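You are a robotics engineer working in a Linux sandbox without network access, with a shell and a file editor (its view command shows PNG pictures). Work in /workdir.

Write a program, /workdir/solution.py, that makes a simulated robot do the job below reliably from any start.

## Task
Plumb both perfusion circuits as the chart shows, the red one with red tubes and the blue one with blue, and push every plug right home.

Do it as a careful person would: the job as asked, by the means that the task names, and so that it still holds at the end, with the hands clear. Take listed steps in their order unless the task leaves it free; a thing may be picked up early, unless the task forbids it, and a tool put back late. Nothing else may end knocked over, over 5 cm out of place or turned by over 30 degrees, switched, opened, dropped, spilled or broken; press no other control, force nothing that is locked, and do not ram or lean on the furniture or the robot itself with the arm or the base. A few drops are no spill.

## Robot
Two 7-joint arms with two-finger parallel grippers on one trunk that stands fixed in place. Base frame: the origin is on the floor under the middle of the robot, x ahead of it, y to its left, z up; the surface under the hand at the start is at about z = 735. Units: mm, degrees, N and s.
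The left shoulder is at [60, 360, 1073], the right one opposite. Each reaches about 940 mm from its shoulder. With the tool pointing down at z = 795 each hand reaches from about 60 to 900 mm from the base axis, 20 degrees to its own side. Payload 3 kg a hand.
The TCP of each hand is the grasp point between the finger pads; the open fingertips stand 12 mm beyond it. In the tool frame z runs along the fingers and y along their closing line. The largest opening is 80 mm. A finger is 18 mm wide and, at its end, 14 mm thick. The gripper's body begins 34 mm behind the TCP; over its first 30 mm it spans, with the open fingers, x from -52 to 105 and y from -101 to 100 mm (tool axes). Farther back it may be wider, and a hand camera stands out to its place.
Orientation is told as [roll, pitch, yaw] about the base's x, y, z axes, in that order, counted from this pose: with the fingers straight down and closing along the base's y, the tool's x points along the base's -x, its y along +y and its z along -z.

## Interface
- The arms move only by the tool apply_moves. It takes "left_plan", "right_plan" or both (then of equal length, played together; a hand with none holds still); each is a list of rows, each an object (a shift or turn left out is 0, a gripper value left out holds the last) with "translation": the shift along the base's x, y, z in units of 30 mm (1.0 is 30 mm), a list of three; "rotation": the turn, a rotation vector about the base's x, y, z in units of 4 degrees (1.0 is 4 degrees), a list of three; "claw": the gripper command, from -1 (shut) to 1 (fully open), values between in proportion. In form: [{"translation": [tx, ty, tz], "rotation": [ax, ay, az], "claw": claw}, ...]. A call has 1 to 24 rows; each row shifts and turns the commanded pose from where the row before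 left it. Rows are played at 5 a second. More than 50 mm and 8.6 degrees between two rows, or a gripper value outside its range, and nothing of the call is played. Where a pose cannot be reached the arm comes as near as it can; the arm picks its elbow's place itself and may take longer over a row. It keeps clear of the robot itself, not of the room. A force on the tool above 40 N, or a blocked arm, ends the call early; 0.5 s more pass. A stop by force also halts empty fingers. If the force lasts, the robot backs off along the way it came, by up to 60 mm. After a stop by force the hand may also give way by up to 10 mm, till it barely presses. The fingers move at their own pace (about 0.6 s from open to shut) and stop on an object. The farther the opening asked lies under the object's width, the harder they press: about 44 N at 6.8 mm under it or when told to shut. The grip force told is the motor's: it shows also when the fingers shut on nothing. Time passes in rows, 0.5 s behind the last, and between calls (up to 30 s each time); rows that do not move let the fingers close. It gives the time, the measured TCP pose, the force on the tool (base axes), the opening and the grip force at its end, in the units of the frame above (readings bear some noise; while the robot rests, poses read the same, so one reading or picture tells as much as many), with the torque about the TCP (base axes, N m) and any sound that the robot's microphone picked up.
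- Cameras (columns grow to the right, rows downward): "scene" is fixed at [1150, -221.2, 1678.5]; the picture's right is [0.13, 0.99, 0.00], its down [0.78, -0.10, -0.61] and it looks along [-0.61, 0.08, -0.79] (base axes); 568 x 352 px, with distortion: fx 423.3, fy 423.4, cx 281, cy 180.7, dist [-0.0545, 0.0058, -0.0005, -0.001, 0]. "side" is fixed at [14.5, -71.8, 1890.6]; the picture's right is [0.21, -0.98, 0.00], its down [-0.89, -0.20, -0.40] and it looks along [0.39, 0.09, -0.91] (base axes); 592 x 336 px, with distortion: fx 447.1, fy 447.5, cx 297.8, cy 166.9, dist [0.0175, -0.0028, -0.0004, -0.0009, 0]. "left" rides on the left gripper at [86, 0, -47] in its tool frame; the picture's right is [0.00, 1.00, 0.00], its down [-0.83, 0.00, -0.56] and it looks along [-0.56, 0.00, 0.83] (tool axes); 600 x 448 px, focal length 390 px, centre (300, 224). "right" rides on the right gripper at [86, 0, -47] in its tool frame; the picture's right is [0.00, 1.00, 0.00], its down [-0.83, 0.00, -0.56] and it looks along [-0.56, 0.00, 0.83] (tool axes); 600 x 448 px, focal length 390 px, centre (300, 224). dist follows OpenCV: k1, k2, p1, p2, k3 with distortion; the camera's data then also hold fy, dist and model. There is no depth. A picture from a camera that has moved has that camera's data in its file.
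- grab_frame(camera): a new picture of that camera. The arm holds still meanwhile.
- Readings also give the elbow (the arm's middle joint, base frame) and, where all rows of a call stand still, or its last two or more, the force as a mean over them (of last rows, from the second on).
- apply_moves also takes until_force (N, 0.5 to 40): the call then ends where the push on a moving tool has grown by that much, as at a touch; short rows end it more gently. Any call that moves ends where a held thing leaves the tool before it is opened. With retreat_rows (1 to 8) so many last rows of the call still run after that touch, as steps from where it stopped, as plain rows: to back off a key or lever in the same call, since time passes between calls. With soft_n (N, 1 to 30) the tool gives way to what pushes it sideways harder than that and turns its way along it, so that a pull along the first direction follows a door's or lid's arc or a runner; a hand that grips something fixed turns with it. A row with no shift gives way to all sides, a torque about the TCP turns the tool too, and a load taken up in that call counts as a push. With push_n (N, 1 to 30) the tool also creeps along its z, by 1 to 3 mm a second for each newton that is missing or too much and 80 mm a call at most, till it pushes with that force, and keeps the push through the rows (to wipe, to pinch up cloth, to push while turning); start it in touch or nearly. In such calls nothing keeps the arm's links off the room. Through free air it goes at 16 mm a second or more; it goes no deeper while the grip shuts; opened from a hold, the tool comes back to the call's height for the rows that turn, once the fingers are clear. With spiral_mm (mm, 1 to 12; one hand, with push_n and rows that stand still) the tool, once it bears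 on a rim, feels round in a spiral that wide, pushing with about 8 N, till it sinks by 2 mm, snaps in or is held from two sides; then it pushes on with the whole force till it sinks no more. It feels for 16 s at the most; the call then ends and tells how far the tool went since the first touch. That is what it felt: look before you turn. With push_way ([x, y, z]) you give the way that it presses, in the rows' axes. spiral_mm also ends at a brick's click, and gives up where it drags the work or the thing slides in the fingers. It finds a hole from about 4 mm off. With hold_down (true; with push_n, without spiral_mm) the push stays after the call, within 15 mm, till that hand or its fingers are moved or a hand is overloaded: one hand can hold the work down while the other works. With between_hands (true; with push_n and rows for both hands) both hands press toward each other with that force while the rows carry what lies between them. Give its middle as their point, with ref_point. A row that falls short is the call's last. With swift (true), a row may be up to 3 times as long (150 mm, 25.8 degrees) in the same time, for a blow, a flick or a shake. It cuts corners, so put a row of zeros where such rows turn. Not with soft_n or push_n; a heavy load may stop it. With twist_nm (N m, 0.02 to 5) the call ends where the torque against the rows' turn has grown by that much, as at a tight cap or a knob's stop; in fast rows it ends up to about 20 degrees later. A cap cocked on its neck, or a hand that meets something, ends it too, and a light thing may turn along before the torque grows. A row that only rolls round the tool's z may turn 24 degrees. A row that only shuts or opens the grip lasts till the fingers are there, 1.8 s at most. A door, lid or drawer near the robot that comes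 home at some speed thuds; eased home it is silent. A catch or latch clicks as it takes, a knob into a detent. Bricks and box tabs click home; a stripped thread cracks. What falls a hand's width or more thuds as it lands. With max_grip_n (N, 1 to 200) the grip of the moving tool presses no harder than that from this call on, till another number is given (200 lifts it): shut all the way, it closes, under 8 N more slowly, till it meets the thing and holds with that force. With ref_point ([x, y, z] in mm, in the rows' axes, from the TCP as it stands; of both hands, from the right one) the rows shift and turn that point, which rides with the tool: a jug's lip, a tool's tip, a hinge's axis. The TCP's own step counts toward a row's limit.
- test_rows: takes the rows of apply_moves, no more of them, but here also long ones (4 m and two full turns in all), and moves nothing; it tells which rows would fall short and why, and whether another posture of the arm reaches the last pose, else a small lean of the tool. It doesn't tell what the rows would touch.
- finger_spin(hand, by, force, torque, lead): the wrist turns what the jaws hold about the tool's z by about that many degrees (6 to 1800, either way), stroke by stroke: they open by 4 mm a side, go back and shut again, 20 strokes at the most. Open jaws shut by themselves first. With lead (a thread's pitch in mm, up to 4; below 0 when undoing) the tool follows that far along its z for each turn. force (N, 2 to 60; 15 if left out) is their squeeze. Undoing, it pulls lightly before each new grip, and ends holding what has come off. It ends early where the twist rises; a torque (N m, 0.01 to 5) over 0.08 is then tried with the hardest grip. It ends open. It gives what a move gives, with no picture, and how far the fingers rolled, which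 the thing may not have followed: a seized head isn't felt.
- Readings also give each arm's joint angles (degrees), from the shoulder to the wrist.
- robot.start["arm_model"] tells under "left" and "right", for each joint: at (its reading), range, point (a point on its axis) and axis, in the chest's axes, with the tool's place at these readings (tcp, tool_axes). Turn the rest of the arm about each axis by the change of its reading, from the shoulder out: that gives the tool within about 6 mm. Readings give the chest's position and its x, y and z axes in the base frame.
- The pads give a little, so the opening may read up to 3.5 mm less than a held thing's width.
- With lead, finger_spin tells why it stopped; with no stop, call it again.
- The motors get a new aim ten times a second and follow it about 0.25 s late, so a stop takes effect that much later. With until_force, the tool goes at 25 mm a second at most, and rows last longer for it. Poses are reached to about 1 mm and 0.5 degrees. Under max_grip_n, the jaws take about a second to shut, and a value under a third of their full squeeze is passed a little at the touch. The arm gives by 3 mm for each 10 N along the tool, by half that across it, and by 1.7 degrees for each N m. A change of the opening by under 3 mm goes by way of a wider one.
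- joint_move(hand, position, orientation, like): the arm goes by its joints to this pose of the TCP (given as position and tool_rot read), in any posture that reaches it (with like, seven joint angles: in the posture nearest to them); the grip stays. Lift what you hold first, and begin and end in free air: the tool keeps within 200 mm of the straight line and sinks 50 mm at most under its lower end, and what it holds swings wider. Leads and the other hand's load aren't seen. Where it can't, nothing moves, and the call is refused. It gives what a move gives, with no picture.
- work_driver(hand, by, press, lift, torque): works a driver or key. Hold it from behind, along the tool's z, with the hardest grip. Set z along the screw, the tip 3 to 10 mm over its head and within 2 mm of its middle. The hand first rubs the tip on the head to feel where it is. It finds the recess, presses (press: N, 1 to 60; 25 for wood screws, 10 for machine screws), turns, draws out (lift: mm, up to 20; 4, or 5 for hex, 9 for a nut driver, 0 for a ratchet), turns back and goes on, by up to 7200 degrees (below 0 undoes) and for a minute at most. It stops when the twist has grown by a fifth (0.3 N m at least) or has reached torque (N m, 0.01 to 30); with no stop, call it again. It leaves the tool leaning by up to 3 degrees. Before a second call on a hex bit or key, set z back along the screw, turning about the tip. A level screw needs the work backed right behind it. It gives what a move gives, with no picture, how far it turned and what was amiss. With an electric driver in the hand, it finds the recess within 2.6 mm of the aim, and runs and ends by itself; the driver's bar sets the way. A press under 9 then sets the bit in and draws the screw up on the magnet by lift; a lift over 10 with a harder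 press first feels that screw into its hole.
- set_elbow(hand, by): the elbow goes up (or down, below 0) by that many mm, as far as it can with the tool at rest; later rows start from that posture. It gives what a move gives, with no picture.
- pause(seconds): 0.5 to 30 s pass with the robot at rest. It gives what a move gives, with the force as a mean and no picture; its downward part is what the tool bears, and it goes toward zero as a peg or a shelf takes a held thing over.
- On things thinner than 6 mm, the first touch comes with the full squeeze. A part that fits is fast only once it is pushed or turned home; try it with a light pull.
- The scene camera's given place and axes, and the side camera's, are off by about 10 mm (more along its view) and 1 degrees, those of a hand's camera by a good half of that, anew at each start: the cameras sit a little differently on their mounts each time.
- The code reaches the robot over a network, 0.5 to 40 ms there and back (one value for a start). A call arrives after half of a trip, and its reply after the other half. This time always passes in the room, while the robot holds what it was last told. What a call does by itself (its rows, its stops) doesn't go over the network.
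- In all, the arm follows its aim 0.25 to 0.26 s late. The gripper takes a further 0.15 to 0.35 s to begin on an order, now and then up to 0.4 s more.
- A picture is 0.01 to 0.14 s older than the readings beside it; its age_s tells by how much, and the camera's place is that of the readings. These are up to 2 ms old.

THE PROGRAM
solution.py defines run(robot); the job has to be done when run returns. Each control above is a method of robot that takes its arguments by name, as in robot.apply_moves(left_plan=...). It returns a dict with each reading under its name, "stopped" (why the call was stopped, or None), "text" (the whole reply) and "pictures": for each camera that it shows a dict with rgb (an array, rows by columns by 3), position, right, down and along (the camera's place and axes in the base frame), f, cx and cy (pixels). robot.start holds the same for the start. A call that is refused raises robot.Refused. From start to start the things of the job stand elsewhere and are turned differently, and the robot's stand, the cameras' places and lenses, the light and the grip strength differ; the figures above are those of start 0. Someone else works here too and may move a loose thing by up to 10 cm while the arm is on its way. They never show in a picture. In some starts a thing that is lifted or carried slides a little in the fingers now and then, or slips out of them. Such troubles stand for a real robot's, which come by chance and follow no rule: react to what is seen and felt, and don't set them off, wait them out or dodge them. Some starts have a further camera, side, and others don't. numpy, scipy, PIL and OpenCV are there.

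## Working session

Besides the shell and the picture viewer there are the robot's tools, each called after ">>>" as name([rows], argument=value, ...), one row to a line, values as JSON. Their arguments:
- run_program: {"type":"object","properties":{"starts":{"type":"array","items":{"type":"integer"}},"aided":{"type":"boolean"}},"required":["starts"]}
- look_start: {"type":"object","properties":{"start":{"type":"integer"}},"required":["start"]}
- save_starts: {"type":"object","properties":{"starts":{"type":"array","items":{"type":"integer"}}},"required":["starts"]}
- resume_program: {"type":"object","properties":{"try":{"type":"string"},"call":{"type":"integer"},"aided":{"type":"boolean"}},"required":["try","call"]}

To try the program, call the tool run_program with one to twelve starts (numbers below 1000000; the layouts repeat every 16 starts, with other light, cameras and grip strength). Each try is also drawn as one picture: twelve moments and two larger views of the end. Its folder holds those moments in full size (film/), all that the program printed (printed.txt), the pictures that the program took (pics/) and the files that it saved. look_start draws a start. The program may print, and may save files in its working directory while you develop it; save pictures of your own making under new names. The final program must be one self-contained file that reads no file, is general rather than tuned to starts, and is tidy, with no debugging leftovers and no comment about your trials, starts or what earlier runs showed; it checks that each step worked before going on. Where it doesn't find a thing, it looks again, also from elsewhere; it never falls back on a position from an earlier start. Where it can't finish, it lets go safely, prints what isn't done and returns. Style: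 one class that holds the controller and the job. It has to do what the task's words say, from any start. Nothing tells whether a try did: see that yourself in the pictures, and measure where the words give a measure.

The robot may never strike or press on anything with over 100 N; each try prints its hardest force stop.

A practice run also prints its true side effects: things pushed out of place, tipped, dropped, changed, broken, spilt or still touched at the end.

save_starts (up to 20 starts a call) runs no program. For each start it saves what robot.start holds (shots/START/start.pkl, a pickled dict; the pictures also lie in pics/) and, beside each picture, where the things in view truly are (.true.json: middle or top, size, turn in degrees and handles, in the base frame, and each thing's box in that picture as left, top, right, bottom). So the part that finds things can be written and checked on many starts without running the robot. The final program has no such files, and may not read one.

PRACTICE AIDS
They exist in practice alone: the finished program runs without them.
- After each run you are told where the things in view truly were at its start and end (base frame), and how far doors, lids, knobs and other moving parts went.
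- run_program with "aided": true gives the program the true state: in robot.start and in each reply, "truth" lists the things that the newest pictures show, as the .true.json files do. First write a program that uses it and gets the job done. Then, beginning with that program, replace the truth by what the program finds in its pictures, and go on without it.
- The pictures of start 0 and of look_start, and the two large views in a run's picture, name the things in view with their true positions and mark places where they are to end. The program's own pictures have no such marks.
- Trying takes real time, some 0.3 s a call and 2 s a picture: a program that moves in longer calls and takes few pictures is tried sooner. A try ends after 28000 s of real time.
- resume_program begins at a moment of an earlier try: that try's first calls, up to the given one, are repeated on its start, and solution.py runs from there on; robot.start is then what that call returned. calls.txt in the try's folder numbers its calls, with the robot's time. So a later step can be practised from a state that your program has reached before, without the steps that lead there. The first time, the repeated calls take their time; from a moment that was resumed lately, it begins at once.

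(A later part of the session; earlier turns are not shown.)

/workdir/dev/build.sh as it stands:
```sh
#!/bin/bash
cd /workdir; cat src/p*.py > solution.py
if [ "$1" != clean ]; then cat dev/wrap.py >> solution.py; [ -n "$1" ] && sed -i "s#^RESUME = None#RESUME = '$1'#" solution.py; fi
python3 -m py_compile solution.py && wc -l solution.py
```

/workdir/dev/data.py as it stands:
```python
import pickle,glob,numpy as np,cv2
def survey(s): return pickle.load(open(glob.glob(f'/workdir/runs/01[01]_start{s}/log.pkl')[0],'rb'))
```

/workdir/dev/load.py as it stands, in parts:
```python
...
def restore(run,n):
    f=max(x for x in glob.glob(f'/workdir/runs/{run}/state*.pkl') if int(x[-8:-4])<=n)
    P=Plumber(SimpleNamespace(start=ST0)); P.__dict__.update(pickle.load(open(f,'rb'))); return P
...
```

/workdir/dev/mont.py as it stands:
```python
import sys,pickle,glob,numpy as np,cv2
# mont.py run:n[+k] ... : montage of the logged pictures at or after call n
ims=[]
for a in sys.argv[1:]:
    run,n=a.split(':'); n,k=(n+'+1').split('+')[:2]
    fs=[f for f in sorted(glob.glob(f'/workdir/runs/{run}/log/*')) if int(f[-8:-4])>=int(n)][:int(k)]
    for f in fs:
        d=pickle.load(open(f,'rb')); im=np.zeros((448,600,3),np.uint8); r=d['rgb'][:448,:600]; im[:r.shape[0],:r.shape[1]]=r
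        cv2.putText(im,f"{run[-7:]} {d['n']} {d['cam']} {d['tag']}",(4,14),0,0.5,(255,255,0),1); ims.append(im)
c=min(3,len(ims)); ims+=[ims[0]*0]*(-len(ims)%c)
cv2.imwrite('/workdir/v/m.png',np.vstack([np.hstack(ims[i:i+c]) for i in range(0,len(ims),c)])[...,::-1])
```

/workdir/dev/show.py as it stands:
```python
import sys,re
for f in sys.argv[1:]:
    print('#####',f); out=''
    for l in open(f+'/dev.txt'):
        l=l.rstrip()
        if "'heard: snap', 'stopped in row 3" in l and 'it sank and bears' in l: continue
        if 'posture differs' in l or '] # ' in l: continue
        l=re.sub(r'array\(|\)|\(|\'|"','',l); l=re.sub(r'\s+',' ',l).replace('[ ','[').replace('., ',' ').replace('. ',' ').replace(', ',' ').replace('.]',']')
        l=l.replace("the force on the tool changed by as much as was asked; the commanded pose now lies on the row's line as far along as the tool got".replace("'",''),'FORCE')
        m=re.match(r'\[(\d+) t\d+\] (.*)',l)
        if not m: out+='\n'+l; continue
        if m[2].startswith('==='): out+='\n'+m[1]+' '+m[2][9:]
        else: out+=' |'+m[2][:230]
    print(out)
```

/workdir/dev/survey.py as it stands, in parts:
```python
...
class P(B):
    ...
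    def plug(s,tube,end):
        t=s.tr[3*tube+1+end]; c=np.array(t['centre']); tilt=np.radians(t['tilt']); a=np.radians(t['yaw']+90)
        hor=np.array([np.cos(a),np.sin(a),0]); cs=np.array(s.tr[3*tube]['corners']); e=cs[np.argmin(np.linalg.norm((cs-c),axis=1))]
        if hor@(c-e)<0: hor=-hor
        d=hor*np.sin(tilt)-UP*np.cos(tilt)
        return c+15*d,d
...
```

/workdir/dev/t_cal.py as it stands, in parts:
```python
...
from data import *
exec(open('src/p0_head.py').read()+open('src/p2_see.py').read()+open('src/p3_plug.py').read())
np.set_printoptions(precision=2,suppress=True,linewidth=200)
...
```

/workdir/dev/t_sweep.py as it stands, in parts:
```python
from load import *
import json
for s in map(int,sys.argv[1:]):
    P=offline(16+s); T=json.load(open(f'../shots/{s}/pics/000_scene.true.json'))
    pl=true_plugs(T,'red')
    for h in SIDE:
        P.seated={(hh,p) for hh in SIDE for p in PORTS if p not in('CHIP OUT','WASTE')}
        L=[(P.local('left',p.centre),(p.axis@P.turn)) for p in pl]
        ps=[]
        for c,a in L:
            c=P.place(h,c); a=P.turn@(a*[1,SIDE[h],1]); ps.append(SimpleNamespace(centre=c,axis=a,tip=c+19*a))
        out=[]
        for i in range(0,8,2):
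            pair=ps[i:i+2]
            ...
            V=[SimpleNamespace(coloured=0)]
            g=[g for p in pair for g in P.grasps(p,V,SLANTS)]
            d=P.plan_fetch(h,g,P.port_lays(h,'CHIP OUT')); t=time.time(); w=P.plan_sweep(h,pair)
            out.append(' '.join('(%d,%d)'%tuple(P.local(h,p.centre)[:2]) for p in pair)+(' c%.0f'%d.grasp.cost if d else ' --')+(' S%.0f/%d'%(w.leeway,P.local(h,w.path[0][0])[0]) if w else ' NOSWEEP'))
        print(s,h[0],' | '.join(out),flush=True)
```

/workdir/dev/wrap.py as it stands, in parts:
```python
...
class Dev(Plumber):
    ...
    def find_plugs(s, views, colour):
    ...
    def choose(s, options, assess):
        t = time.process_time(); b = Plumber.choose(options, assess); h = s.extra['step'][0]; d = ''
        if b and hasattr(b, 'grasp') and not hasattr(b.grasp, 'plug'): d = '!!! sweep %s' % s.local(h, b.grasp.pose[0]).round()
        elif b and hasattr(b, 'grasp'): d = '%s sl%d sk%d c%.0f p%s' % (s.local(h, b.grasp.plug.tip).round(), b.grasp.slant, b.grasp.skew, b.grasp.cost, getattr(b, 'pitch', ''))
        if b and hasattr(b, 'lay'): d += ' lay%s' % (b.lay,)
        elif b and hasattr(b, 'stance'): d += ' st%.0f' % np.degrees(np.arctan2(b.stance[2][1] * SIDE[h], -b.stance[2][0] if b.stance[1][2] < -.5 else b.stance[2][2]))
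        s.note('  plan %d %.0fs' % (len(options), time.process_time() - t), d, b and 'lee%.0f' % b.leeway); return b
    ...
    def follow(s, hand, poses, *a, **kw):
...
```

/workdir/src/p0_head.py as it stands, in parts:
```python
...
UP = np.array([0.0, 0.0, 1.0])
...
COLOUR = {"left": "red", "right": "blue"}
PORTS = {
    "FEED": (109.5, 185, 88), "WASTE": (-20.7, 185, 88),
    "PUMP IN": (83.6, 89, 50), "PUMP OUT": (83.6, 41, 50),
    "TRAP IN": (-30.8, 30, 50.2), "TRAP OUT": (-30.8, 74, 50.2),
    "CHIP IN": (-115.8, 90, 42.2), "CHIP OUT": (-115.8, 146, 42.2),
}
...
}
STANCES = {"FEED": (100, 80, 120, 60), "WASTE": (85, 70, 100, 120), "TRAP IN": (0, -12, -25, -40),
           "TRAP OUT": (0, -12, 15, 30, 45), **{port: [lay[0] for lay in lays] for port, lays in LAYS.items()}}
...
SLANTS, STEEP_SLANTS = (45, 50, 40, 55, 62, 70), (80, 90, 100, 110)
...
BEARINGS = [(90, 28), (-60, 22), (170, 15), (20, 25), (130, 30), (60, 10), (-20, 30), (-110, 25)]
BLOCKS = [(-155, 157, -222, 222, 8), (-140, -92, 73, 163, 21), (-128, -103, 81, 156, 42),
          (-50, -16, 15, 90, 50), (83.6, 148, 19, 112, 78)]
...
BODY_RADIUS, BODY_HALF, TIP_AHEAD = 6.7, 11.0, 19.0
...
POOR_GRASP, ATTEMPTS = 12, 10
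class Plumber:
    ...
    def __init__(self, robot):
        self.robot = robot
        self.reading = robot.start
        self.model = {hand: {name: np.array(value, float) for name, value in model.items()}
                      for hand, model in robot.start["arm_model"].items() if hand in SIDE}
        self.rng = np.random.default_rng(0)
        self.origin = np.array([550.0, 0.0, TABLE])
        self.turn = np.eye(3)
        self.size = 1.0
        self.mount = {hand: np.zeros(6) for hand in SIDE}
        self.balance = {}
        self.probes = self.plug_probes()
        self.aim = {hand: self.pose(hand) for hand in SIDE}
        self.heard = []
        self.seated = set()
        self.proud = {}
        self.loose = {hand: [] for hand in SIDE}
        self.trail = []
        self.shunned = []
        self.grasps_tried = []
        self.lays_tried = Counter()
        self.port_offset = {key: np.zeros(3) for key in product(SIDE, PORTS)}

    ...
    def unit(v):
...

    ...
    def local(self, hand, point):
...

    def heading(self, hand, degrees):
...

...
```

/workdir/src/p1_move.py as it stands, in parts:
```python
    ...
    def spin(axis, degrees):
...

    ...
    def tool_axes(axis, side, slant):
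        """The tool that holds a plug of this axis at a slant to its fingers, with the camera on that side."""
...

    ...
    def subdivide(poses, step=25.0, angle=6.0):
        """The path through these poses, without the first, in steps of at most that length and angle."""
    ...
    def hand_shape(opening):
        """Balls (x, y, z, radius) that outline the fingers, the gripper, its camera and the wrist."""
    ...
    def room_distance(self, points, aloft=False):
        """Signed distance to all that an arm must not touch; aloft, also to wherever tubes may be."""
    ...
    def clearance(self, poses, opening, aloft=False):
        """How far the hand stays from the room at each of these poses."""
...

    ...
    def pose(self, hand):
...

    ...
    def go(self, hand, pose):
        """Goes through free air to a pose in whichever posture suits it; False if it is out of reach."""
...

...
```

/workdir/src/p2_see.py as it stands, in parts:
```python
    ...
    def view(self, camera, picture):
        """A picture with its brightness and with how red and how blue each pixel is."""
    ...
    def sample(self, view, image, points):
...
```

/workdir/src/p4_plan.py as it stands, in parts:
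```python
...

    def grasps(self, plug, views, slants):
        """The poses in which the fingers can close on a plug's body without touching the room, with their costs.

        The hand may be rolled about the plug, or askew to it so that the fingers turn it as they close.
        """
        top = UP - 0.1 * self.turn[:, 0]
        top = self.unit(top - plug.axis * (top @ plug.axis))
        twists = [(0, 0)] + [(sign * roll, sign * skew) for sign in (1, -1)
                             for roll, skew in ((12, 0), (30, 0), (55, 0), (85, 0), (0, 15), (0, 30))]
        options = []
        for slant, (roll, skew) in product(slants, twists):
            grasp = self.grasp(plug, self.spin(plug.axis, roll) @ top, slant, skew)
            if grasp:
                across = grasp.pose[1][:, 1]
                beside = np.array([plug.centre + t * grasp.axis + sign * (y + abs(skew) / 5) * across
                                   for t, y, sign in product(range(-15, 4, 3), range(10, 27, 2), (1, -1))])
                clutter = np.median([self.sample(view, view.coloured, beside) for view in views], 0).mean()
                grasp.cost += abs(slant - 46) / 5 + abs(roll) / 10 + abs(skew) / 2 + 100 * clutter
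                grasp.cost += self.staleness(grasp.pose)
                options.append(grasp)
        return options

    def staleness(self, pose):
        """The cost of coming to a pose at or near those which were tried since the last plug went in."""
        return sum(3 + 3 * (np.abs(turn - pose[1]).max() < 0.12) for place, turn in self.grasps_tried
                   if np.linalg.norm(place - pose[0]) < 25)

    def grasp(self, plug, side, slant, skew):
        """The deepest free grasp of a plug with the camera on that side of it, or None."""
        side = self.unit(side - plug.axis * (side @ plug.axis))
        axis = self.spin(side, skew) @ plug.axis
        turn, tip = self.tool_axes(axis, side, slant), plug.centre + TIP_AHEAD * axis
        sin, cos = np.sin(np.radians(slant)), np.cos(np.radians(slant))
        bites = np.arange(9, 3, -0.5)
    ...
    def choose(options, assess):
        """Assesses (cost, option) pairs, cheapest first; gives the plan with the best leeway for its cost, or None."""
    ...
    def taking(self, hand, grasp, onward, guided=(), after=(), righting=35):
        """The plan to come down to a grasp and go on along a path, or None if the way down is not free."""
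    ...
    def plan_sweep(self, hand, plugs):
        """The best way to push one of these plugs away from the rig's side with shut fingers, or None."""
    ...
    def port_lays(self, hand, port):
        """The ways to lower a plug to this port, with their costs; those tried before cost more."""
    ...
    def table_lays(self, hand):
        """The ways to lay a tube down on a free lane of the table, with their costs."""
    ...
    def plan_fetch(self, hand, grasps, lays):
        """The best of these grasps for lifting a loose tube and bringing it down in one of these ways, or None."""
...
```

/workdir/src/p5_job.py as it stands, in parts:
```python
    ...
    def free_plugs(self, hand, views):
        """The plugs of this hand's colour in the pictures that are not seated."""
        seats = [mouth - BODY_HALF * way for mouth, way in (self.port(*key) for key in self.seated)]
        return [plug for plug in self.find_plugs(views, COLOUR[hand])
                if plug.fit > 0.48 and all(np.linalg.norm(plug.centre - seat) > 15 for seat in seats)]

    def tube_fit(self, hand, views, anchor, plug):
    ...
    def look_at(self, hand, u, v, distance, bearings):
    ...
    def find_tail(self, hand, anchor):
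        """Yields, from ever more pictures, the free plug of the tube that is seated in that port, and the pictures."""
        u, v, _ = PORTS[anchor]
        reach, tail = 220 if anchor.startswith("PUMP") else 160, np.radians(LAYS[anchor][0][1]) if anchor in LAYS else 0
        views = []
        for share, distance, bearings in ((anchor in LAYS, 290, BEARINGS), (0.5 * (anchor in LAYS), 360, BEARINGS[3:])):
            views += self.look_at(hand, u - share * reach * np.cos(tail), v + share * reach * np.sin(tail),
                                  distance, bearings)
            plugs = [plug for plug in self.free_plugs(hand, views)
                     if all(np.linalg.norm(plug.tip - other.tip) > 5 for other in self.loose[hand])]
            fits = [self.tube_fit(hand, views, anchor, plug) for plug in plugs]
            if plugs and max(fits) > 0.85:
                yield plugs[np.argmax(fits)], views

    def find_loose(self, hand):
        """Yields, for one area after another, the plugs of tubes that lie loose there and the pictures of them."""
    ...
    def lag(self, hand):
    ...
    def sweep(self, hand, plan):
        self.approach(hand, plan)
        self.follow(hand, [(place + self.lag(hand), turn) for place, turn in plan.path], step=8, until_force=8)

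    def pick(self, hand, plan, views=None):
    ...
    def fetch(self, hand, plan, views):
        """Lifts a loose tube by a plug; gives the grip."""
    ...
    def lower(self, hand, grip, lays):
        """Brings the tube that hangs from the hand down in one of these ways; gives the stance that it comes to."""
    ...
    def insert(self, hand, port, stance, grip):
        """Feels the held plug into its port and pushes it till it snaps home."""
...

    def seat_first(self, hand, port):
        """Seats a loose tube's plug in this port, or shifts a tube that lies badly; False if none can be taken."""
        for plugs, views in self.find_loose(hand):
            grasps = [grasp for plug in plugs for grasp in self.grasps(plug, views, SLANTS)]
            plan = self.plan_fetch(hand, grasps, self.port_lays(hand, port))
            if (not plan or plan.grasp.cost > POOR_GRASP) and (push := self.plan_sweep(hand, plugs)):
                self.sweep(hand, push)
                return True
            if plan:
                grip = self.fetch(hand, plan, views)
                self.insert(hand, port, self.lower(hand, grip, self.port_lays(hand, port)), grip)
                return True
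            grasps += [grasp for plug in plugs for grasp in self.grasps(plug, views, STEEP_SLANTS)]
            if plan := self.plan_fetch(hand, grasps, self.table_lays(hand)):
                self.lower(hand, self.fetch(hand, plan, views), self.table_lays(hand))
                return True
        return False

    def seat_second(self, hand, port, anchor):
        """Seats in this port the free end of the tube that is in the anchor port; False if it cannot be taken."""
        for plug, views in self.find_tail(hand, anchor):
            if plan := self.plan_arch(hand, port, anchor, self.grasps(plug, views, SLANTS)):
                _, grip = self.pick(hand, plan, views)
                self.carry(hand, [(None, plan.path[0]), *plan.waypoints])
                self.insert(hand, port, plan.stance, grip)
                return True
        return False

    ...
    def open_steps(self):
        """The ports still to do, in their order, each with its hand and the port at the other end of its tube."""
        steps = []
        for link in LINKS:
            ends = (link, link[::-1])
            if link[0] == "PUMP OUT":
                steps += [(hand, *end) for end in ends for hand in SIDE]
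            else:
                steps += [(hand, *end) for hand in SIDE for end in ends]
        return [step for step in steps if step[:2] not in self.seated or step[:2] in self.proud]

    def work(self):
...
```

```bash
cd /workdir/dev; sed -i "s/true.json'))$/true.json'))['things']/" t_sweep.py; (python3 t_sweep.py 0 1 2 3 4 5 6 7 > /tmp/a.txt 2>&1 &  python3 t_sweep.py 8 9 10 11 12 13 14 15 > /tmp/b.txt 2>&1; wait); cat /tmp/a.txt /tmp/b.txt
```

```text
0 l (-54,258) (198,273) c16 S26/-54 | (-194,305) (55,270) c1 S45/51
0 r (-54,258) (198,273) c16 S21/-54 | (-194,305) (55,270) c1 S4/-195
1 l (-70,244) (160,348) c3 S24/-62 | (-30,291) (217,346) c15 S37/-24 | (-110,300) (141,266) c9 S30/-114
1 r (-70,244) (160,348) c3 S32/-62 | (-30,291) (217,346) c17 S41/-24 | (-110,300) (141,266) c9 S30/-114
2 l (-98,269) (153,245) -- S14/-102
2 r (-98,269) (153,245) -- S14/-102
3 l (34,247) (266,351) c18 NOSWEEP | (-86,321) (154,240) c10 NOSWEEP
3 r (34,247) (266,351) c18 NOSWEEP | (-86,321) (154,240) c9 NOSWEEP
4 l (-53,290) (189,217) -- S33/-60 | (-184,247) (65,211) c2 S16/-187 | (-32,330) (215,281) c3 NOSWEEP
4 r (-53,290) (189,217) -- S32/-60 | (-184,247) (65,211) c2 S15/-187 | (-32,330) (215,281) c3 NOSWEEP
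5 l (-153,287) (99,262) c0 S11/-156 | (-56,292) (151,437) c2 S19/-46
5 r (-153,287) (99,262) c0 S16/-156 | (-56,292) (151,437) c2 S17/-46
6 l (-172,273) (81,266) c0 S11/-174
6 r (-172,273) (81,266) c0 S39/81
7 l (-27,293) (225,309) c10 S28/-27
7 r (-27,293) (225,309) c10 S26/-27
8 l (-94,356) (148,280) c0 NOSWEEP | (-163,311) (87,283) c1 S14/-169
8 r (-94,356) (148,280) c1 NOSWEEP | (-163,311) (87,283) c0 S15/-169
9 l (-54,286) (198,310) c17 S40/-54 | (-103,316) (149,293) c3 S33/-106
9 r (-54,286) (198,310) c18 S39/-54 | (-103,316) (149,293) c2 S32/-106
10 l (-167,261) (85,285) c0 S14/-166
10 r (-167,261) (85,285) c0 S16/-166
11 l (-175,280) (78,281) c1 S10/-177 | (-91,310) (155,251) c11 S14/-97
11 r (-175,280) (78,281) c1 S38/80 | (-91,310) (155,251) c11 S17/-97
12 l (-68,247) (184,233) -- S40/-70 | (-86,327) (162,282) c3 NOSWEEP
12 r (-68,247) (184,233) -- S37/-70 | (-86,327) (162,282) c2 NOSWEEP
13 l (-109,269) (144,254) c15 S22/-111 | (-42,325) (210,297) c2 NOSWEEP
13 r (-109,269) (144,254) c15 S20/-111 | (-42,325) (210,297) c1 NOSWEEP
14 l (-67,275) (182,320) c16 S19/-64 | (-14,304) (237,270) c8 S30/-18 | (-144,376) (81,261) c2 NOSWEEP
14 r (-67,275) (182,320) c16 S16/-64 | (-14,304) (237,270) c8 S29/-18 | (-144,376) (81,261) c2 NOSWEEP
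15 l (-122,235) (114,326) c0 S18/-116 | (-75,339) (151,229) c3 NOSWEEP
15 r (-122,235) (114,326) c2 S13/-116 | (-75,339) (151,229) c3 NOSWEEP
```

```bash
cd /workdir; cat > dev/ed.py <<'E'
def sub(f,a,b):
    f='/workdir/'+f; s=open(f).read(); assert s.count(a)==1,(f,a,s.count(a)); open(f,'w').write(s.replace(a,b))
def between(f,a,b,new):
    f='/workdir/'+f; s=open(f).read(); assert s.count(a)==1,(f,a,s.count(a)); i=s.index(a); j=s.index(b,i+1) if b else len(s); open(f,'w').write(s[:i]+new+s[j:])
E
cd dev; python3 - <<'E'
from ed import *
between('src/p4_plan.py','    def plan_sweep(','    def port_lays','''    def plan_sweep(self, hand, plugs):
        """The best way to push one of these plugs away from the rig's side with shut fingers, or None."""
        def assess(plug, across, lean, camera_side):
            out = self.unit(np.cross(across, UP))
            out *= np.sign(out @ self.heading(hand, 90))
            turn, path = self.tool_axes(-UP, camera_side * out, camera_side * lean), []
            for shift in [*range(-28, 25, 3), 110]:
                place = plug.centre + shift * out - (4 + shift / 5) * plug.axis * [1, 1, 0] - 12 * turn[:, 2]
                poses = [(place + height * UP, turn) for height in range(-6, 13)]
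                free = self.clearance(poses, 0) > 1.5
                if not free.any():
                    return None
                path.append(poses[np.argmax(free)])
            start = SimpleNamespace(pose=path[0], opening=0)
            plan = self.staleness(start.pose) < 6 and self.taking(hand, start, path[-1:])
            return plan and SimpleNamespace(**vars(plan), path=path)

        edge = self.turn[:, 0]
        return self.choose([(plug.centre @ edge / 50 + 2 * i - lean / 5, (plug, across, lean, side)) for plug in plugs
                            if 190 < self.local(hand, plug.centre)[1] < 330 and abs(plug.axis @ edge) > 0.6
                            for (i, across), lean, side in product(enumerate((plug.axis, edge)), (25, 10), (1, -1))],
                           assess)

''')
E
python3 t_sweep.py 3 12; cd ..; dev/build.sh; python3 - <<'E'
import re
print([l for l in open('/workdir/runs/019_start44/calls.txt')][36:42])
E
ls runs/019_start44/state*
```

```text
3 l (34,247) (266,351) c18 S37/32 | (-86,321) (154,240) c10 S17/-92
3 r (34,247) (266,351) c18 S40/32 | (-86,321) (154,240) c9 S17/-92
12 l (-68,247) (184,233) -- S40/-71 | (-86,327) (162,282) c3 S35/-92
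12 r (-68,247) (184,233) -- S37/-71 | (-86,327) (162,282) c2 S34/-92
1281 solution.py
['37 71.9 s joint_move\n', '38 72.3 s grab_frame\n', '39 74.3 s joint_move\n', '40 74.7 s grab_frame\n', '41 81.9 s joint_move\n', '42 84.4 s joint_move\n']
runs/019_start44/state0040.pkl
runs/019_start44/state0072.pkl
runs/019_start44/state0104.pkl
runs/019_start44/state0137.pkl
runs/019_start44/state0169.pkl
runs/019_start44/state0204.pkl
runs/019_start44/state0236.pkl
runs/019_start44/state0269.pkl
runs/019_start44/state0303.pkl
runs/019_start44/state0336.pkl
runs/019_start44/state0369.pkl
runs/019_start44/state0403.pkl
runs/019_start44/state0437.pkl
runs/019_start44/state0456.pkl
runs/019_start44/state0472.pkl
runs/019_start44/state0488.pkl
runs/019_start44/state0504.pkl
runs/019_start44/state0520.pkl
runs/019_start44/state0536.pkl
runs/019_start44/state0552.pkl
runs/019_start44/state0568.pkl
runs/019_start44/state0584.pkl
runs/019_start44/state0600.pkl
runs/019_start44/state0602.pkl
runs/019_start44/state0630.pkl
runs/019_start44/state0664.pkl
```

```bash
cd /workdir; dev/build.sh /workdir/runs/019_start44/state0437.pkl
```

```text
1281 solution.py
```

>>> resume_program(try="019_start44", call=437, aided=true)

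```text
start 44: the program ran to its end; ended at 1422 s after 277 calls; force stops 2, the hardest at 40 N; side effects: none; picture: runs/020_start44/film.png
truly, at the start (base frame, mm): red tube middle [684.0, 190.0, 739.0]; red plug middle [554.0, 198.0, 741.0], turned -94.0 degrees; red plug middle [815.0, 182.0, 741.0], turned -94.0 degrees; red tube middle [665.0, 254.0, 739.0]; red plug middle [536.0, 278.0, 741.0], turned -100.0 degrees; red plug middle [793.0, 230.0, 741.0], turned -100.0 degrees; red tube middle [618.0, 320.0, 739.0]; red plug middle [487.0, 328.0, 741.0], turned -93.0 degrees; red plug middle [748.0, 313.0, 741.0], turned -93.0 degrees; red tube middle [586.0, 358.0, 739.0]; red plug middle [455.0, 361.0, 741.0], turned -92.0 degrees; red plug middle [717.0, 354.0, 741.0], turned -92.0 degrees; blue tube middle [653.0, -333.0, 739.0]; blue plug middle [526.0, -301.0, 741.0], turned -100.0 degrees; blue plug middle [775.0, -380.0, 741.0], turned -114.0 degrees; blue tube middle [679.0, -335.0, 740.0]
truly, at the end (base frame, mm): red tube middle [684.0, 190.0, 739.0]; red plug middle [553.0, 198.0, 741.0], turned -93.0 degrees; red plug middle [815.0, 182.0, 741.0], turned -94.0 degrees; red tube middle [580.0, 12.0, 811.0]; red plug middle [511.0, 39.0, 785.0], turned -47.0 degrees; red plug middle [596.0, 24.0, 793.0], turned 85.0 degrees; red tube middle [631.0, -19.0, 834.0]; red plug middle [595.0, -20.0, 792.0], turned -93.0 degrees; red plug middle [701.0, -9.0, 785.0], turned -91.0 degrees; red tube middle [686.0, 86.0, 834.0]; red plug middle [703.0, 39.0, 785.0], turned 91.0 degrees; red plug middle [735.0, 135.0, 830.0], turned 6.0 degrees; blue tube middle [685.0, -185.0, 837.0]; blue plug middle [735.0, -235.0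, 830.0], turned -7.0 degrees; blue plug middle [702.0, -139.0, 785.0], turned -90.0 degrees; blue tube middle [671.0, -304.0, 739.0]
blue TRAP OUT: something is in the fingers' way
blue TRAP OUT: something is in the fingers' way
blue TRAP OUT: something is in the fingers' way
CRASH AttributeError("'types.SimpleNamespace' object has no attribute 'tip'")
seated 10 calls 714
```

```bash
cd /workdir; python3 dev/show.py runs/020_start44 | sed -E 's/ cpu [0-9]+//; s/ w 1[0-9.]+//g' | cut -c1-700
```

```text
##### runs/020_start44

437 l CHIP OUT #1 |plugs 3 2 |plan 0 0s None |plan 8 0s !!! sweep [-72 225 22] lee40 |apply_moves [stopped in row 11 left hand: FORCE] |short [-31.6 -127.6 1.7] [4 33 13 128 51 22 -126] [0.4 1.8 0.3]
453 l CHIP OUT #2 |plugs 3 2 |plan 0 0s None |plan 8 1s !!! sweep [-72 225 22] lee28 |apply_moves [stopped in row 9 left hand: FORCE] |short [-36.5 -134.7 6.5] [9 32 10 128 54 24 52] [0.6 0.5 0.0]
466 l CHIP OUT #3 |plugs 3 2 |plan 0 0s None |plan 8 1s None |table |plan 0 0s None |plugs 3 1 |plan 0 0s None |plan 8 1s None |table |plan 0 0s None |plugs 3 1 |plan 0 0s None |plan 8 0s None |table |plan 0 0s None |plugs 3 0 |# |plan 0 0s None |plan 0 0s None |table |plan 0 0s None |plugs 3 5 |plan 51 3s [-189 73 2] sl45 sk0 c2 p0 lee39 |plan 7 0s lay-33 95 45 1 lee22 |picked 0.98 true -0.7 0.3 |apply_moves [heard: pop] |plan 7 0s lay-33 95 45 1 lee22 |in 7.8 -4.1 0.2 |inspected left 5 {} |inspected right 5 {}
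553 l PUMP OUT #1 |plugs 3 3 |tube [-88 249 6] 0.94/0.83 |tube [17 329 4] 0.94/0.80 |plan 0 0s None |plan 0 0s None |table |plan 0 0s None |plugs 3 2 |tube [18 328 2] 0.97/0.89 |tube [-88 248 6] 0.97/0.87 |plan 0 0s None |plan 0 0s None |table |plan 0 0s None |plugs 3 2 |tube [17 329 2] 0.61/0.90 |plan 108 0s [17 329 2] sl45 sk0 c0 p45 lee45 |plan 3 0s lay0 4 0 1 lee34 |picked 0.98 true -0.9 -1.2 |apply_moves [heard: pop] |plan 3 0s lay0 4 0 1 lee29 |short [-1.9 0.1 4.4] [39 48 -11 95 -91 14 -60] [-2.2 1.3 10.7] |in 9.0 -0.6 -0.9 |inspected left 5 {} |inspected right 5 {}
625 l TRAP IN #1 |plugs 3 2 |tube [-143 128 27] 1.00/0.69 |plan 120 0s [-143 128 27] sl45 sk0 c5 p st0 lee22 |picked 0.65 true 0.4 0.0 |in 7.3 -0.4 0.7
658 r TRAP OUT #1 |plugs 3 2 |tube [-96 301 1] 1.00/0.84 |plan 205 0s [-96 301 1] sl45 sk0 c3 p st-0 lee20 |apply_moves [stopped in row 4 right hand: FORCE] |short [3.3 2.5 8.6] [-102 -75 111 122 63 69 -134] [-0.6 0.1 2.4] |!!! setback something is in the fingers way w 24.3
676 r TRAP OUT #2 |plugs 3 2 |tube [-96 301 1] 1.00/0.87 |plan 205 1s [-96 301 1] sl45 sk0 c9 p st-0 lee21 |apply_moves [stopped in row 5 right hand: FORCE] |short [3.3 2.2 8.5] [75 66 -65 123 56 62 -132] [0.6 0.3 1.3] |!!! setback something is in the fingers way w 24.3
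694 r TRAP OUT #3 |plugs 3 2 |tube [-96 301 1] 1.00/0.89 |plan 210 0s [-96 301 1] sl45 sk0 c12 p st-0 lee12 |apply_moves [stopped in row 5 right hand: FORCE] |short [0.8 1.1 4.7] [-110 -50 126 133 54 36 -118] [0.5 -0.4 2.2] |!!! setback something is in the fingers way w 24.3
712 r TRAP OUT #4 |!!! unplug
Traceback most recent call last:
 File solution.py line 1279 in run
 try: d.work if RESUME else d.plumb
 ~~~~~~^^
 File solution.py line 1172 in work
 if not self.attempt*steps[0] attempts[steps[0]]:
 ~~~~~~~~~~~~^^^^^^^^^^^^^^^^^^^^^^^^^^^^^^^
 File solution.py line 1224 in attempt
 return Plumber.attempts hand port other number
 ~~~~~~~~~~~~~~~^^^^^^^^^^^^^^^^^^^^^^^^^^^^^^
 File solution.py line 1147 in attempt
 self.unplughand other
 ~~~~~~~~~~~^^^^^^^^^^^^^
 File solution.py line 1272 in g
 try: return fs *a **k
 ~^^^^^^^^^^^^
 File solution.py line 1228 in unplug
 def unplugs hand port: s.note!!! unplug; return Plumber.unplugs hand port
 ~~~~~~~~~~~~~~^^^^^^^^^^^^^^^
 File solution.py line 1130 in unplug
 plan grip = self.regrasphand port lays=self.port_layshand port
 ~~~~~~~~~~~~^^^^^^^^^^^^^^^^^^^^^^^^^^^^^^^^^^^^^^^^^^^^^
 File solution.py line 1120 in regrasp
 plan = self.plan_regrasphand port proud lays
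 File solution.py line 878 in plan_regrasp
 return self.chooselays or [i self.stancehand port degrees for i degrees in enumerateSTANCES[port]],
 ~~~~~~~~~~~^^^^^^^^^^^^^^^^^^^^^^^^^^^^^^^^^^^^^^^^^^^^^^^^^^^^^^^^^^^^^^^^^^^^^^^^^^^^^^^^^^^^^^^^^^^^^^^
 assess
 ^^^^^^^
 File solution.py line 1244 in choose
 elif b and hasattrb grasp: d = %s sl%d sk%d c%.0f p%s % s.localh b.grasp.plug.tip.round b.grasp.slant b.grasp.skew b.grasp.cost getattrb pitch 
 ^^^^^^^^^^^^^^^^
AttributeError: types.SimpleNamespace object has no attribute tip |END 10
```

View /workdir/runs/020_start44/film.png

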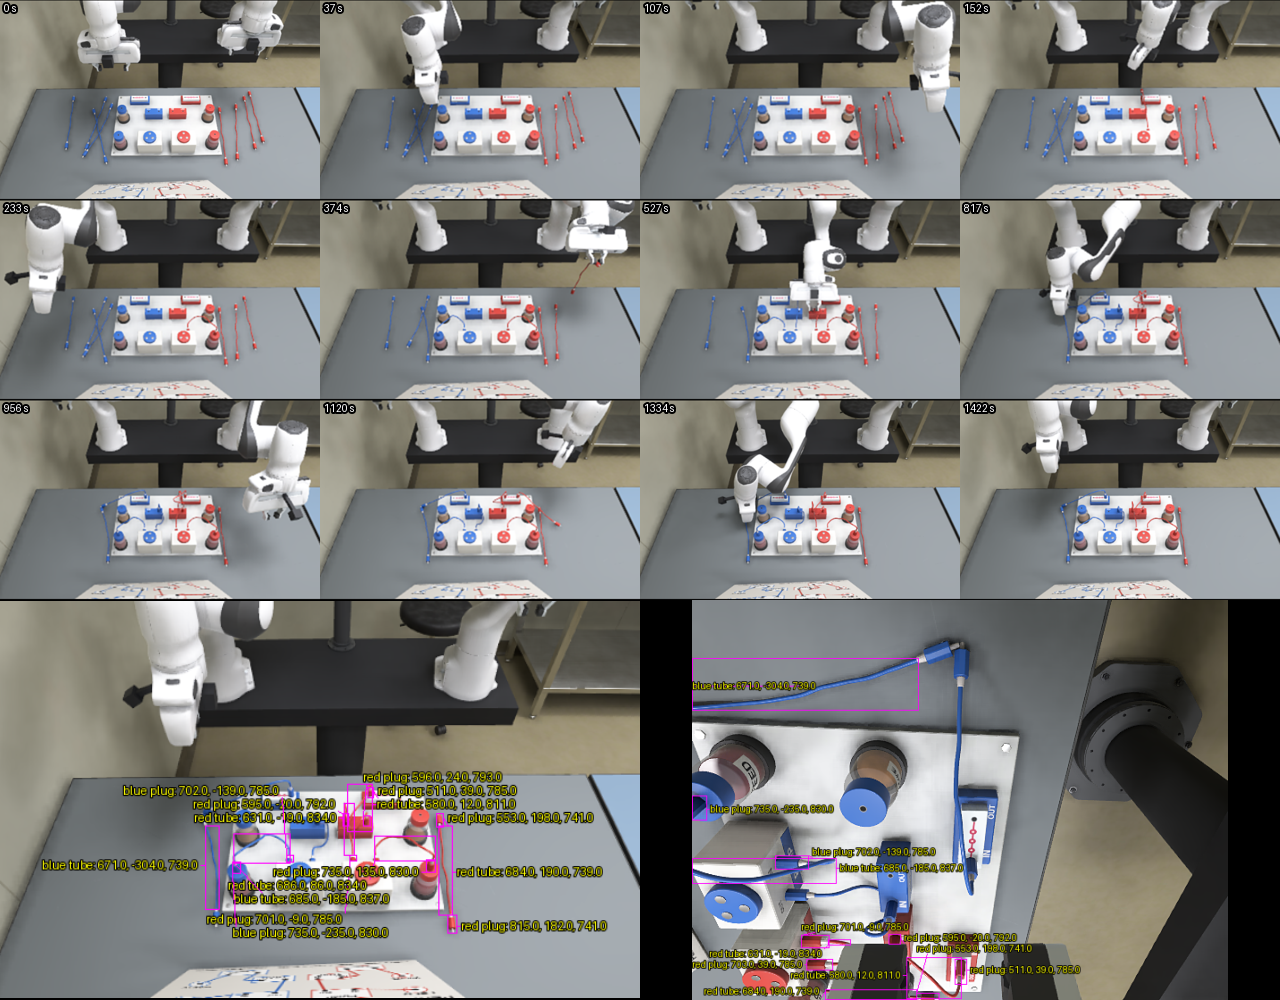

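```bash
cd /workdir; grep -n "sweep\|stopped\|short" runs/020_start44/dev.txt | head -6 | cut -c1-260; ls runs/020_start44/log | head -9 | tr '\n' ' '; python3 - <<'E'
import glob,pickle,sys
sys.path.insert(0,'dev')
from load import *
P=restore('020_start44',453)
for f in sorted(glob.glob('runs/020_start44/log/*'))[:9]:
    d=pickle.load(open(f,'rb')); P.reading=d['state']; p,R=P.pose('left')
    if p[2]<800:
        b=P.hand_shape(0); pts=p+b[:,:3]@R.T; c=P.room_distance(pts)-b[:,3]; i=np.argsort(c)[[0,1,2]]
        print(d['n'],P.local('left',p),d['state']['left_grip_width']); big=np.where(b[:,3]>4)[0]; i=big[np.argsort(c[big])[:4]]; print(np.c_[b[i],P.local('left',pts[i]),c[i]], c.min())
E
python3 dev/mont.py 020_start44:450 020_start44:464 020_start44:672+1
```

```text
5:[446 t860]   plan 8 0s !!! sweep [-72. 225.  22.] lee40
6:[450 t874]     apply_moves ["stopped in row 11 (left hand): the force on the tool changed by as much as was asked; the commanded pose now lies on the row's line, as far along as the tool got"]
7:[450 t874]     short [ -31.6 -127.6    1.7] [   4.   33.   13.  128.   51.   22. -126.] [0.4, 1.8, 0.3]
12:[459 t887]   plan 8 1s !!! sweep [-72. 225.  22.] lee28
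13:[463 t904]     apply_moves ["stopped in row 9 (left hand): the force on the tool changed by as much as was asked; the commanded pose now lies on the row's line, as far along as the tool got"]
14:[463 t904]     short [ -36.5 -134.7    6.5] [  9.  32.  10. 128.  54.  24.  52.] [0.6, 0.5, 0.0]
0442.pkl 0444.pkl 0446.pkl 0451.pkl 0455.pkl 0457.pkl 0459.pkl 0464.pkl 0468.pkl 451 [-68.8 234.   18.3] 0.0
[[-12.   45.  -45.   13.  -23.6 240.2  64.3  17.3]
 [-12.   60.  -45.   13.   -8.6 239.6  64.3  17.9]
 [-44.   10.  -58.   11.  -59.5 218.   89.4  20. ]
 [-12.   30.  -45.   13.  -38.6 240.8  64.2  20.6]] 2.6742855060050803
464 [-71.7 225.1  22.4] 0.1
[[ 12.  -60.  -45.   13.  -11.5 229.7  68.5   7.9]
 [ 12.  -45.  -45.   13.  -26.5 230.6  68.5   8.2]
 [ 12.  -75.  -45.   13.    3.5 228.8  68.6  12.3]
 [ 12.  -30.  -45.   13.  -41.5 231.5  68.4  13.1]] 2.1100296961563316
```

View /workdir/v/m.png

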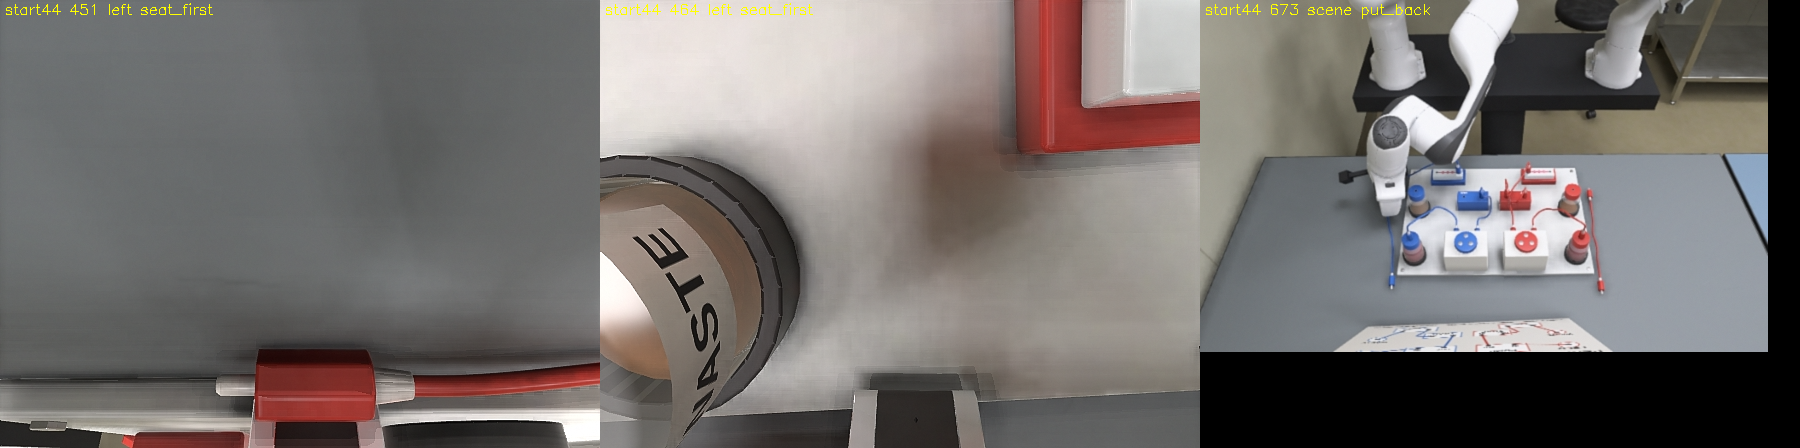

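```bash
cd /workdir/dev; python3 - <<'E'
from ed import *
sub('src/p0_head.py','(-155, 157, -222, 222, 8)','(-155, 157, -222, 222, 10)')
sub('src/p0_head.py','''STANCES = {"FEED"''','''# Where the free end then comes to lie.
LANDINGS = {"PUMP IN": (-150, 85), "PUMP OUT": (-150, 35), "CHIP IN": (-70, 265), "CHIP OUT": (-60, 310)}
STANCES = {"FEED"''')
sub('src/p0_head.py','''        self.trail = []
''','''        self.in_sight = []
        self.trail = []
''')
between('src/p4_plan.py','    def plan_sweep(','    def port_lays','''    def plan_sweep(self, hand, plugs):
        """The best way to push one of these plugs away from the rig's side with shut fingers, or None."""
        def assess(plug, along, lean, camera_side):
            out = self.unit(np.cross(along, UP))
            out *= np.sign(out @ self.heading(hand, 90))
            turn, ahead = self.tool_axes(-UP, camera_side * out, camera_side * lean), plug.axis * [1, 1, 0]
            beside = plug.centre - 18 * camera_side * turn[:, 0] - 4 * ahead
            poses = [(beside - back * turn[:, 2], turn) for back in range(4, 16)]
            free = self.clearance(poses, 0) > 1.8
            start = SimpleNamespace(pose=poses[np.argmax(free)], opening=0)
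            stroke = 120 * out - 22 * ahead
            path = self.subdivide([start.pose, (start.pose[0] + stroke, turn)], 15)
            if not free.any() or self.clearance(path, 0).min() < 1 or self.staleness(start.pose) > 5:
                return None
            plan = self.taking(hand, start, path[-1:])
            return plan and SimpleNamespace(**vars(plan), stroke=stroke)

        edge = self.turn[:, 0]
        return self.choose([(plug.centre @ edge / 50 + 2 * i - lean / 5, (plug, along, lean, side)) for plug in plugs
                            if 190 < self.local(hand, plug.centre)[1] < 340 and abs(plug.axis @ edge) > 0.6
                            for (i, along), lean, side in product(enumerate((plug.axis, edge)), (25, 10), (1, -1))],
                           assess)

''')
sub('src/p4_plan.py','''                across = grasp.pose[1][:, 1]
                beside = np.array([plug.centre + t * grasp.axis + sign * (y + abs(skew) / 5) * across
                                   for t, y, sign in product(range(-15, 4, 3), range(10, 27, 2), (1, -1))])
                clutter = np.median([self.sample(view, view.coloured, beside) for view in views], 0).mean()
                grasp.cost += abs(slant - 46) / 5 + abs(roll) / 10 + abs(skew) / 2 + 100 * clutter
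                grasp.cost += self.staleness(grasp.pose)
                options.append(grasp)
        return options
''','''                grasp.cost += abs(slant - 46) / 5 + abs(roll) / 10 + abs(skew) / 2
                grasp.cost += self.crowding(grasp, views) + self.staleness(grasp.pose)
                options.append(grasp)
        return options

    def crowding(self, grasp, views):
        """The cost of the tubes and the other plugs that lie where the fingers are to go."""
        place, turn = grasp.pose
        beside = np.array([grasp.plug.centre + t * grasp.axis + sign * (y + abs(grasp.skew) / 5) * turn[:, 1]
                           for t, y, sign in product(range(-15, 4, 3), range(10, 27, 2), (1, -1))])
        clutter = np.median([self.sample(view, view.coloured, beside) for view in views], 0).mean()
        fingers = place + self.hand_shape(grasp.opening)[:, :3] @ turn.T
        gaps = [np.linalg.norm(fingers - other.centre - t * other.axis, axis=1).min() - BODY_RADIUS
                for other in self.in_sight if other is not grasp.plug for t in (-7, 0, 7)]
        return 100 * clutter + 4 * (1 - min([1, *gaps]))
''')
sub('src/p5_job.py','''        return [plug for plug in self.find_plugs(views, COLOUR[hand])
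                if plug.fit > 0.48 and all(np.linalg.norm(plug.centre - seat) > 15 for seat in seats)]
''','''        self.in_sight = [plug for plug in self.find_plugs(views, COLOUR[hand])
                         if plug.fit > 0.48 and all(np.linalg.norm(plug.centre - seat) > 15 for seat in seats)]
        return self.in_sight
''')
between('src/p5_job.py','        u, v, _ = PORTS[anchor]\n','            plugs = [plug for','''        port = np.array(PORTS[anchor][:2])
        landing, views = LANDINGS.get(anchor, port), []
        for area, distance, bearings in ((landing, 290, BEARINGS), ((landing + port) / 2, 360, BEARINGS[3:])):
            views += self.look_at(hand, *area, distance, bearings)
''')
sub('src/p5_job.py','''        self.follow(hand, [(place + self.lag(hand), turn) for place, turn in plan.path], step=8, until_force=8)
''','''        place, turn = plan.grasp.pose
        self.follow(hand, [(place + self.lag(hand), turn)], step=6, until_force=6)
        self.follow(hand, [(self.aim[hand][0] + plan.stroke + UP, turn)], step=6, until_force=12)
''')
between('src/p5_job.py','    def seat_first(','    def seat_second','''    def seat_first(self, hand, port):
        """Seats a loose tube's plug in this port, or shifts a tube that lies badly; False if none can be taken.

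        Of several tubes, one that lies where the free end is to come down goes first.
        """
        lays = self.port_lays(hand, port)
        for plugs, views in self.find_loose(hand):
            in_the_way = [plug for plug in plugs if len(plugs) > 2
                          and np.linalg.norm(self.local(hand, plug.centre)[:2] - LANDINGS[port]) < 65]
            for group in (in_the_way, plugs):
                plan = self.plan_fetch(hand, self.grasps(group, views, SLANTS), lays)
                if (not plan or plan.grasp.cost > POOR_GRASP) and (push := self.plan_sweep(hand, group)):
                    self.sweep(hand, push)
                    return True
                if plan:
                    grip = self.fetch(hand, plan, views)
                    self.insert(hand, port, self.lower(hand, grip, lays), grip)
                    return True
            if plan := self.plan_fetch(hand, self.grasps(plugs, views, SLANTS + STEEP_SLANTS), self.table_lays(hand)):
                self.lower(hand, self.fetch(hand, plan, views), self.table_lays(hand))
                return True
        return False

''')
sub('src/p5_job.py','self.grasps(plug, views, SLANTS)):','self.grasps([plug], views, SLANTS)):')
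between('src/p4_plan.py','    def grasps(','            if grasp:','''    def grasps(self, plugs, views, slants):
        """The poses in which the fingers can close on a plug's body without touching the room, with their costs.

        The hand may be rolled about the plug, or askew to it so that the fingers turn it as they close.
        """
        twists = [(0, 0)] + [(sign * roll, sign * skew) for sign in (1, -1)
                             for roll, skew in ((12, 0), (30, 0), (55, 0), (85, 0), (0, 15), (0, 30))]
        options = []
        for plug, slant, (roll, skew) in product(plugs, slants, twists):
            grasp = self.grasp(plug, self.spin(plug.axis, roll) @ (UP - 0.1 * self.turn[:, 0]), slant, skew)
''')
sub('src/p5_job.py','''        return [step for step in steps if step[:2] not in self.seated or step[:2] in self.proud]
''','''        steps = [step for step in steps if step[:2] not in self.seated or step[:2] in self.proud]
        begun = {step for step in steps if (step[0], step[2]) in self.seated}
        return sorted(steps, key=lambda step: step not in begun and step[0] in {hand for hand, _, _ in begun})
''')
sub('src/p5_job.py','''at the other end of its tube."""
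        steps = []''','''at the other end of its tube.

        Both pump outlets come before the traps, whose plugs would be in the way; a hand does one tube at a time.
        """
        steps = []''')
sub('dev/wrap.py',"s.local(h, b.grasp.plug.tip).round()","s.local(h, b.grasp.tip).round()")
sub('dev/t_sweep.py',"g=[g for p in pair for g in P.grasps(p,V,SLANTS)]","g=P.grasps(pair,V,SLANTS)")
sub('dev/t_sweep.py',"w.path[0][0]","w.grasp.pose[0]")
E
python3 t_sweep.py 2 3 12 15; cat mock.py | head -70
```

```text
2 l (-98,269) (153,245) -- S15/-96
2 r (-98,269) (153,245) -- S9/-96
3 l (34,247) (266,351) c18 S38/37 | (-86,321) (154,240) c10 S18/-85
3 r (34,247) (266,351) c18 S41/37 | (-86,321) (154,240) c9 S18/-85
12 l (-68,247) (184,233) -- S41/-65 | (-86,327) (162,282) c3 S36/-85
12 r (-68,247) (184,233) -- S38/-65 | (-86,327) (162,282) c2 S35/-85
15 l (-122,235) (114,326) c0 S17/-114 | (-75,339) (151,229) c3 S26/-80
15 r (-122,235) (114,326) c2 S14/-114 | (-75,339) (151,229) c3 S28/-80
# dry run of solution.py (dev build) on a kinematic fake with injected mishaps: mock.py rigx rigy seed p
import sys,os,pickle,copy,time
os.makedirs('/tmp/mock',exist_ok=True); os.chdir('/tmp/mock'); time.sleep=lambda t:None
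exec(open('/workdir/solution.py').read())
ST0=pickle.load(open('/workdir/shots/0/start.pkl','rb')); rig=[float(sys.argv[1]),float(sys.argv[2]),735.]; R=np.random.default_rng(int(sys.argv[3])); PF=float(sys.argv[4])
class Fake:
    class Refused(Exception): pass
    def __init__(s): s.start=ST0; s.r={k:v for k,v in ST0.items() if k not in('pictures','arm_model')}; s.K=Plumber(s)
    def out(s,text='',stopped=None): return dict(copy.deepcopy(s.r),text=text,stopped=stopped)
    def put(s,h,pose,q): s.r[h+'_position']=list(pose[0]); s.r[h+'_tool_rot']=list(Rotation.from_matrix(pose[1]@TOOL_DOWN).as_euler('xyz',degrees=True)); s.r[h+'_joint angles']=list(q); s.K.reading=s.r
    def grab_frame(s,camera): return dict(s.out(),pictures={camera:ST0['pictures'][camera]})
    def joint_move(s,hand,position,orientation,like):
        if R.random()<PF/10: raise s.Refused('no')
        s.put(hand,(position,Rotation.from_euler('xyz',orientation,degrees=True).as_matrix()@TOOL_DOWN),like)
        if 2<s.r[hand+'_grip_width']<17 and R.random()<PF/20: s.r[hand+'_grip_width']=0; return s.out('','lost')
        return s.out()
    def apply_moves(s,left_plan=None,right_plan=None,**kw):
        h='left' if left_plan else 'right'; s.K.reading=s.r; p,T=s.K.pose(h); q=s.K.angles(h)[None]
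        for row in left_plan or right_plan:
            t,w=np.array(row.get('translation',[0,0,0])),np.array(row.get('rotation',[0,0,0])); assert np.linalg.norm(t)*30<=50 and np.linalg.norm(w)*4<=8.6
            p=p+30*t; T=Rotation.from_rotvec(4*w,degrees=True).as_matrix()@T; q,_=s.K.converge(h,q,(p,T),3)
            if 'claw' in row: s.r[h+'_grip_width']=(row['claw']+1)*40 or (12 if R.random()>PF/2 else 0)
        s.put(h,(p,T),q[0])
        return s.out('heard: snap' if 'spiral_mm' in kw and R.random()>PF*2 else 'heard: pop' if R.random()<PF/50 else '')
def mk(P,h,u,v,head,tilt):
    a=P.heading(h,head)*np.cos(np.radians(tilt))-UP*np.sin(np.radians(tilt)); tip=P.place(h,(u,v,1.3 if tilt else 6.7)); return SimpleNamespace(tip=tip,axis=a,centre=tip-19*a,fit=.8,last_fit=.9)
def survey(s): s.origin=np.array(rig)
def find_plugs(s,views,colour):
    h,port,other=s.extra['step']; n=R.normal(size=3)
    if R.random()<PF: return []
    if 'seat_second' in s.stack or (h,other) in s.seated:
        u,v,hd,t={'PUMP IN':(-188,92,0,30),'PUMP OUT':(-190,45,0,30),'CHIP IN':(-80,277,102,48),'CHIP OUT':(-30,325,115,40)}.get(other,(-100,250,90,30))
        return [mk(s,h,u+4*n[0],v+4*n[1],hd+8*n[2],t)]
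    u,v,a=R.uniform(-30,70),R.uniform(250,420),R.normal()*12; c,d=148*np.cos(np.radians(a)),148*np.sin(np.radians(a))
    return [mk(s,h,u-c,max(v+d,245),a,0),mk(s,h,u+c,max(v-d,245),a+180,0)]
Dev.survey=survey; Plumber.find_plugs=find_plugs; Plumber.tube_fit=lambda s,h,v,a,p:1.0*('seat_second' in s.stack)
def fit_plug(s,views,colour,centre,axis): return SimpleNamespace(centre=centre,axis=axis,tip=centre+19*axis,fit=.8,last_fit=.9 if R.random()>PF/2 else 0)
Plumber.fit_plug=fit_plug
def inspect(s,h):
    s.look_from(h,RIG_OUTLOOKS[0][:1])
    if R.random()<PF and (k:=[k for k in s.seated if k[0]==h]): s.proud[k[R.integers(len(k))]]=4
Plumber.inspect=inspect
run(Fake())
```

```bash
cd /workdir; dev/build.sh; timeout 570 python3 dev/mock.py 525 -100 3 0.3 | sort | uniq -c | sort -rn | cut -c1-150 | tail -32 | awk '{$1=$1};1' | cut -d: -f2- | sort | uniq -c; grep -c 'sweep' /tmp/mock/dev.txt; grep -c 'unplug' /tmp/mock/dev.txt; grep -A12 Traceback /tmp/mock/dev.txt | tail -5
```

```text
1300 solution.py
      1  blue PUMP IN, blue FEED
      1  the arm was stopped on its way
      2  the fingers did not close on one plug
      5  the plug did not go in
      4  the plug is not where it was seen
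      1 1 seated 14 calls 1433
4
1
```

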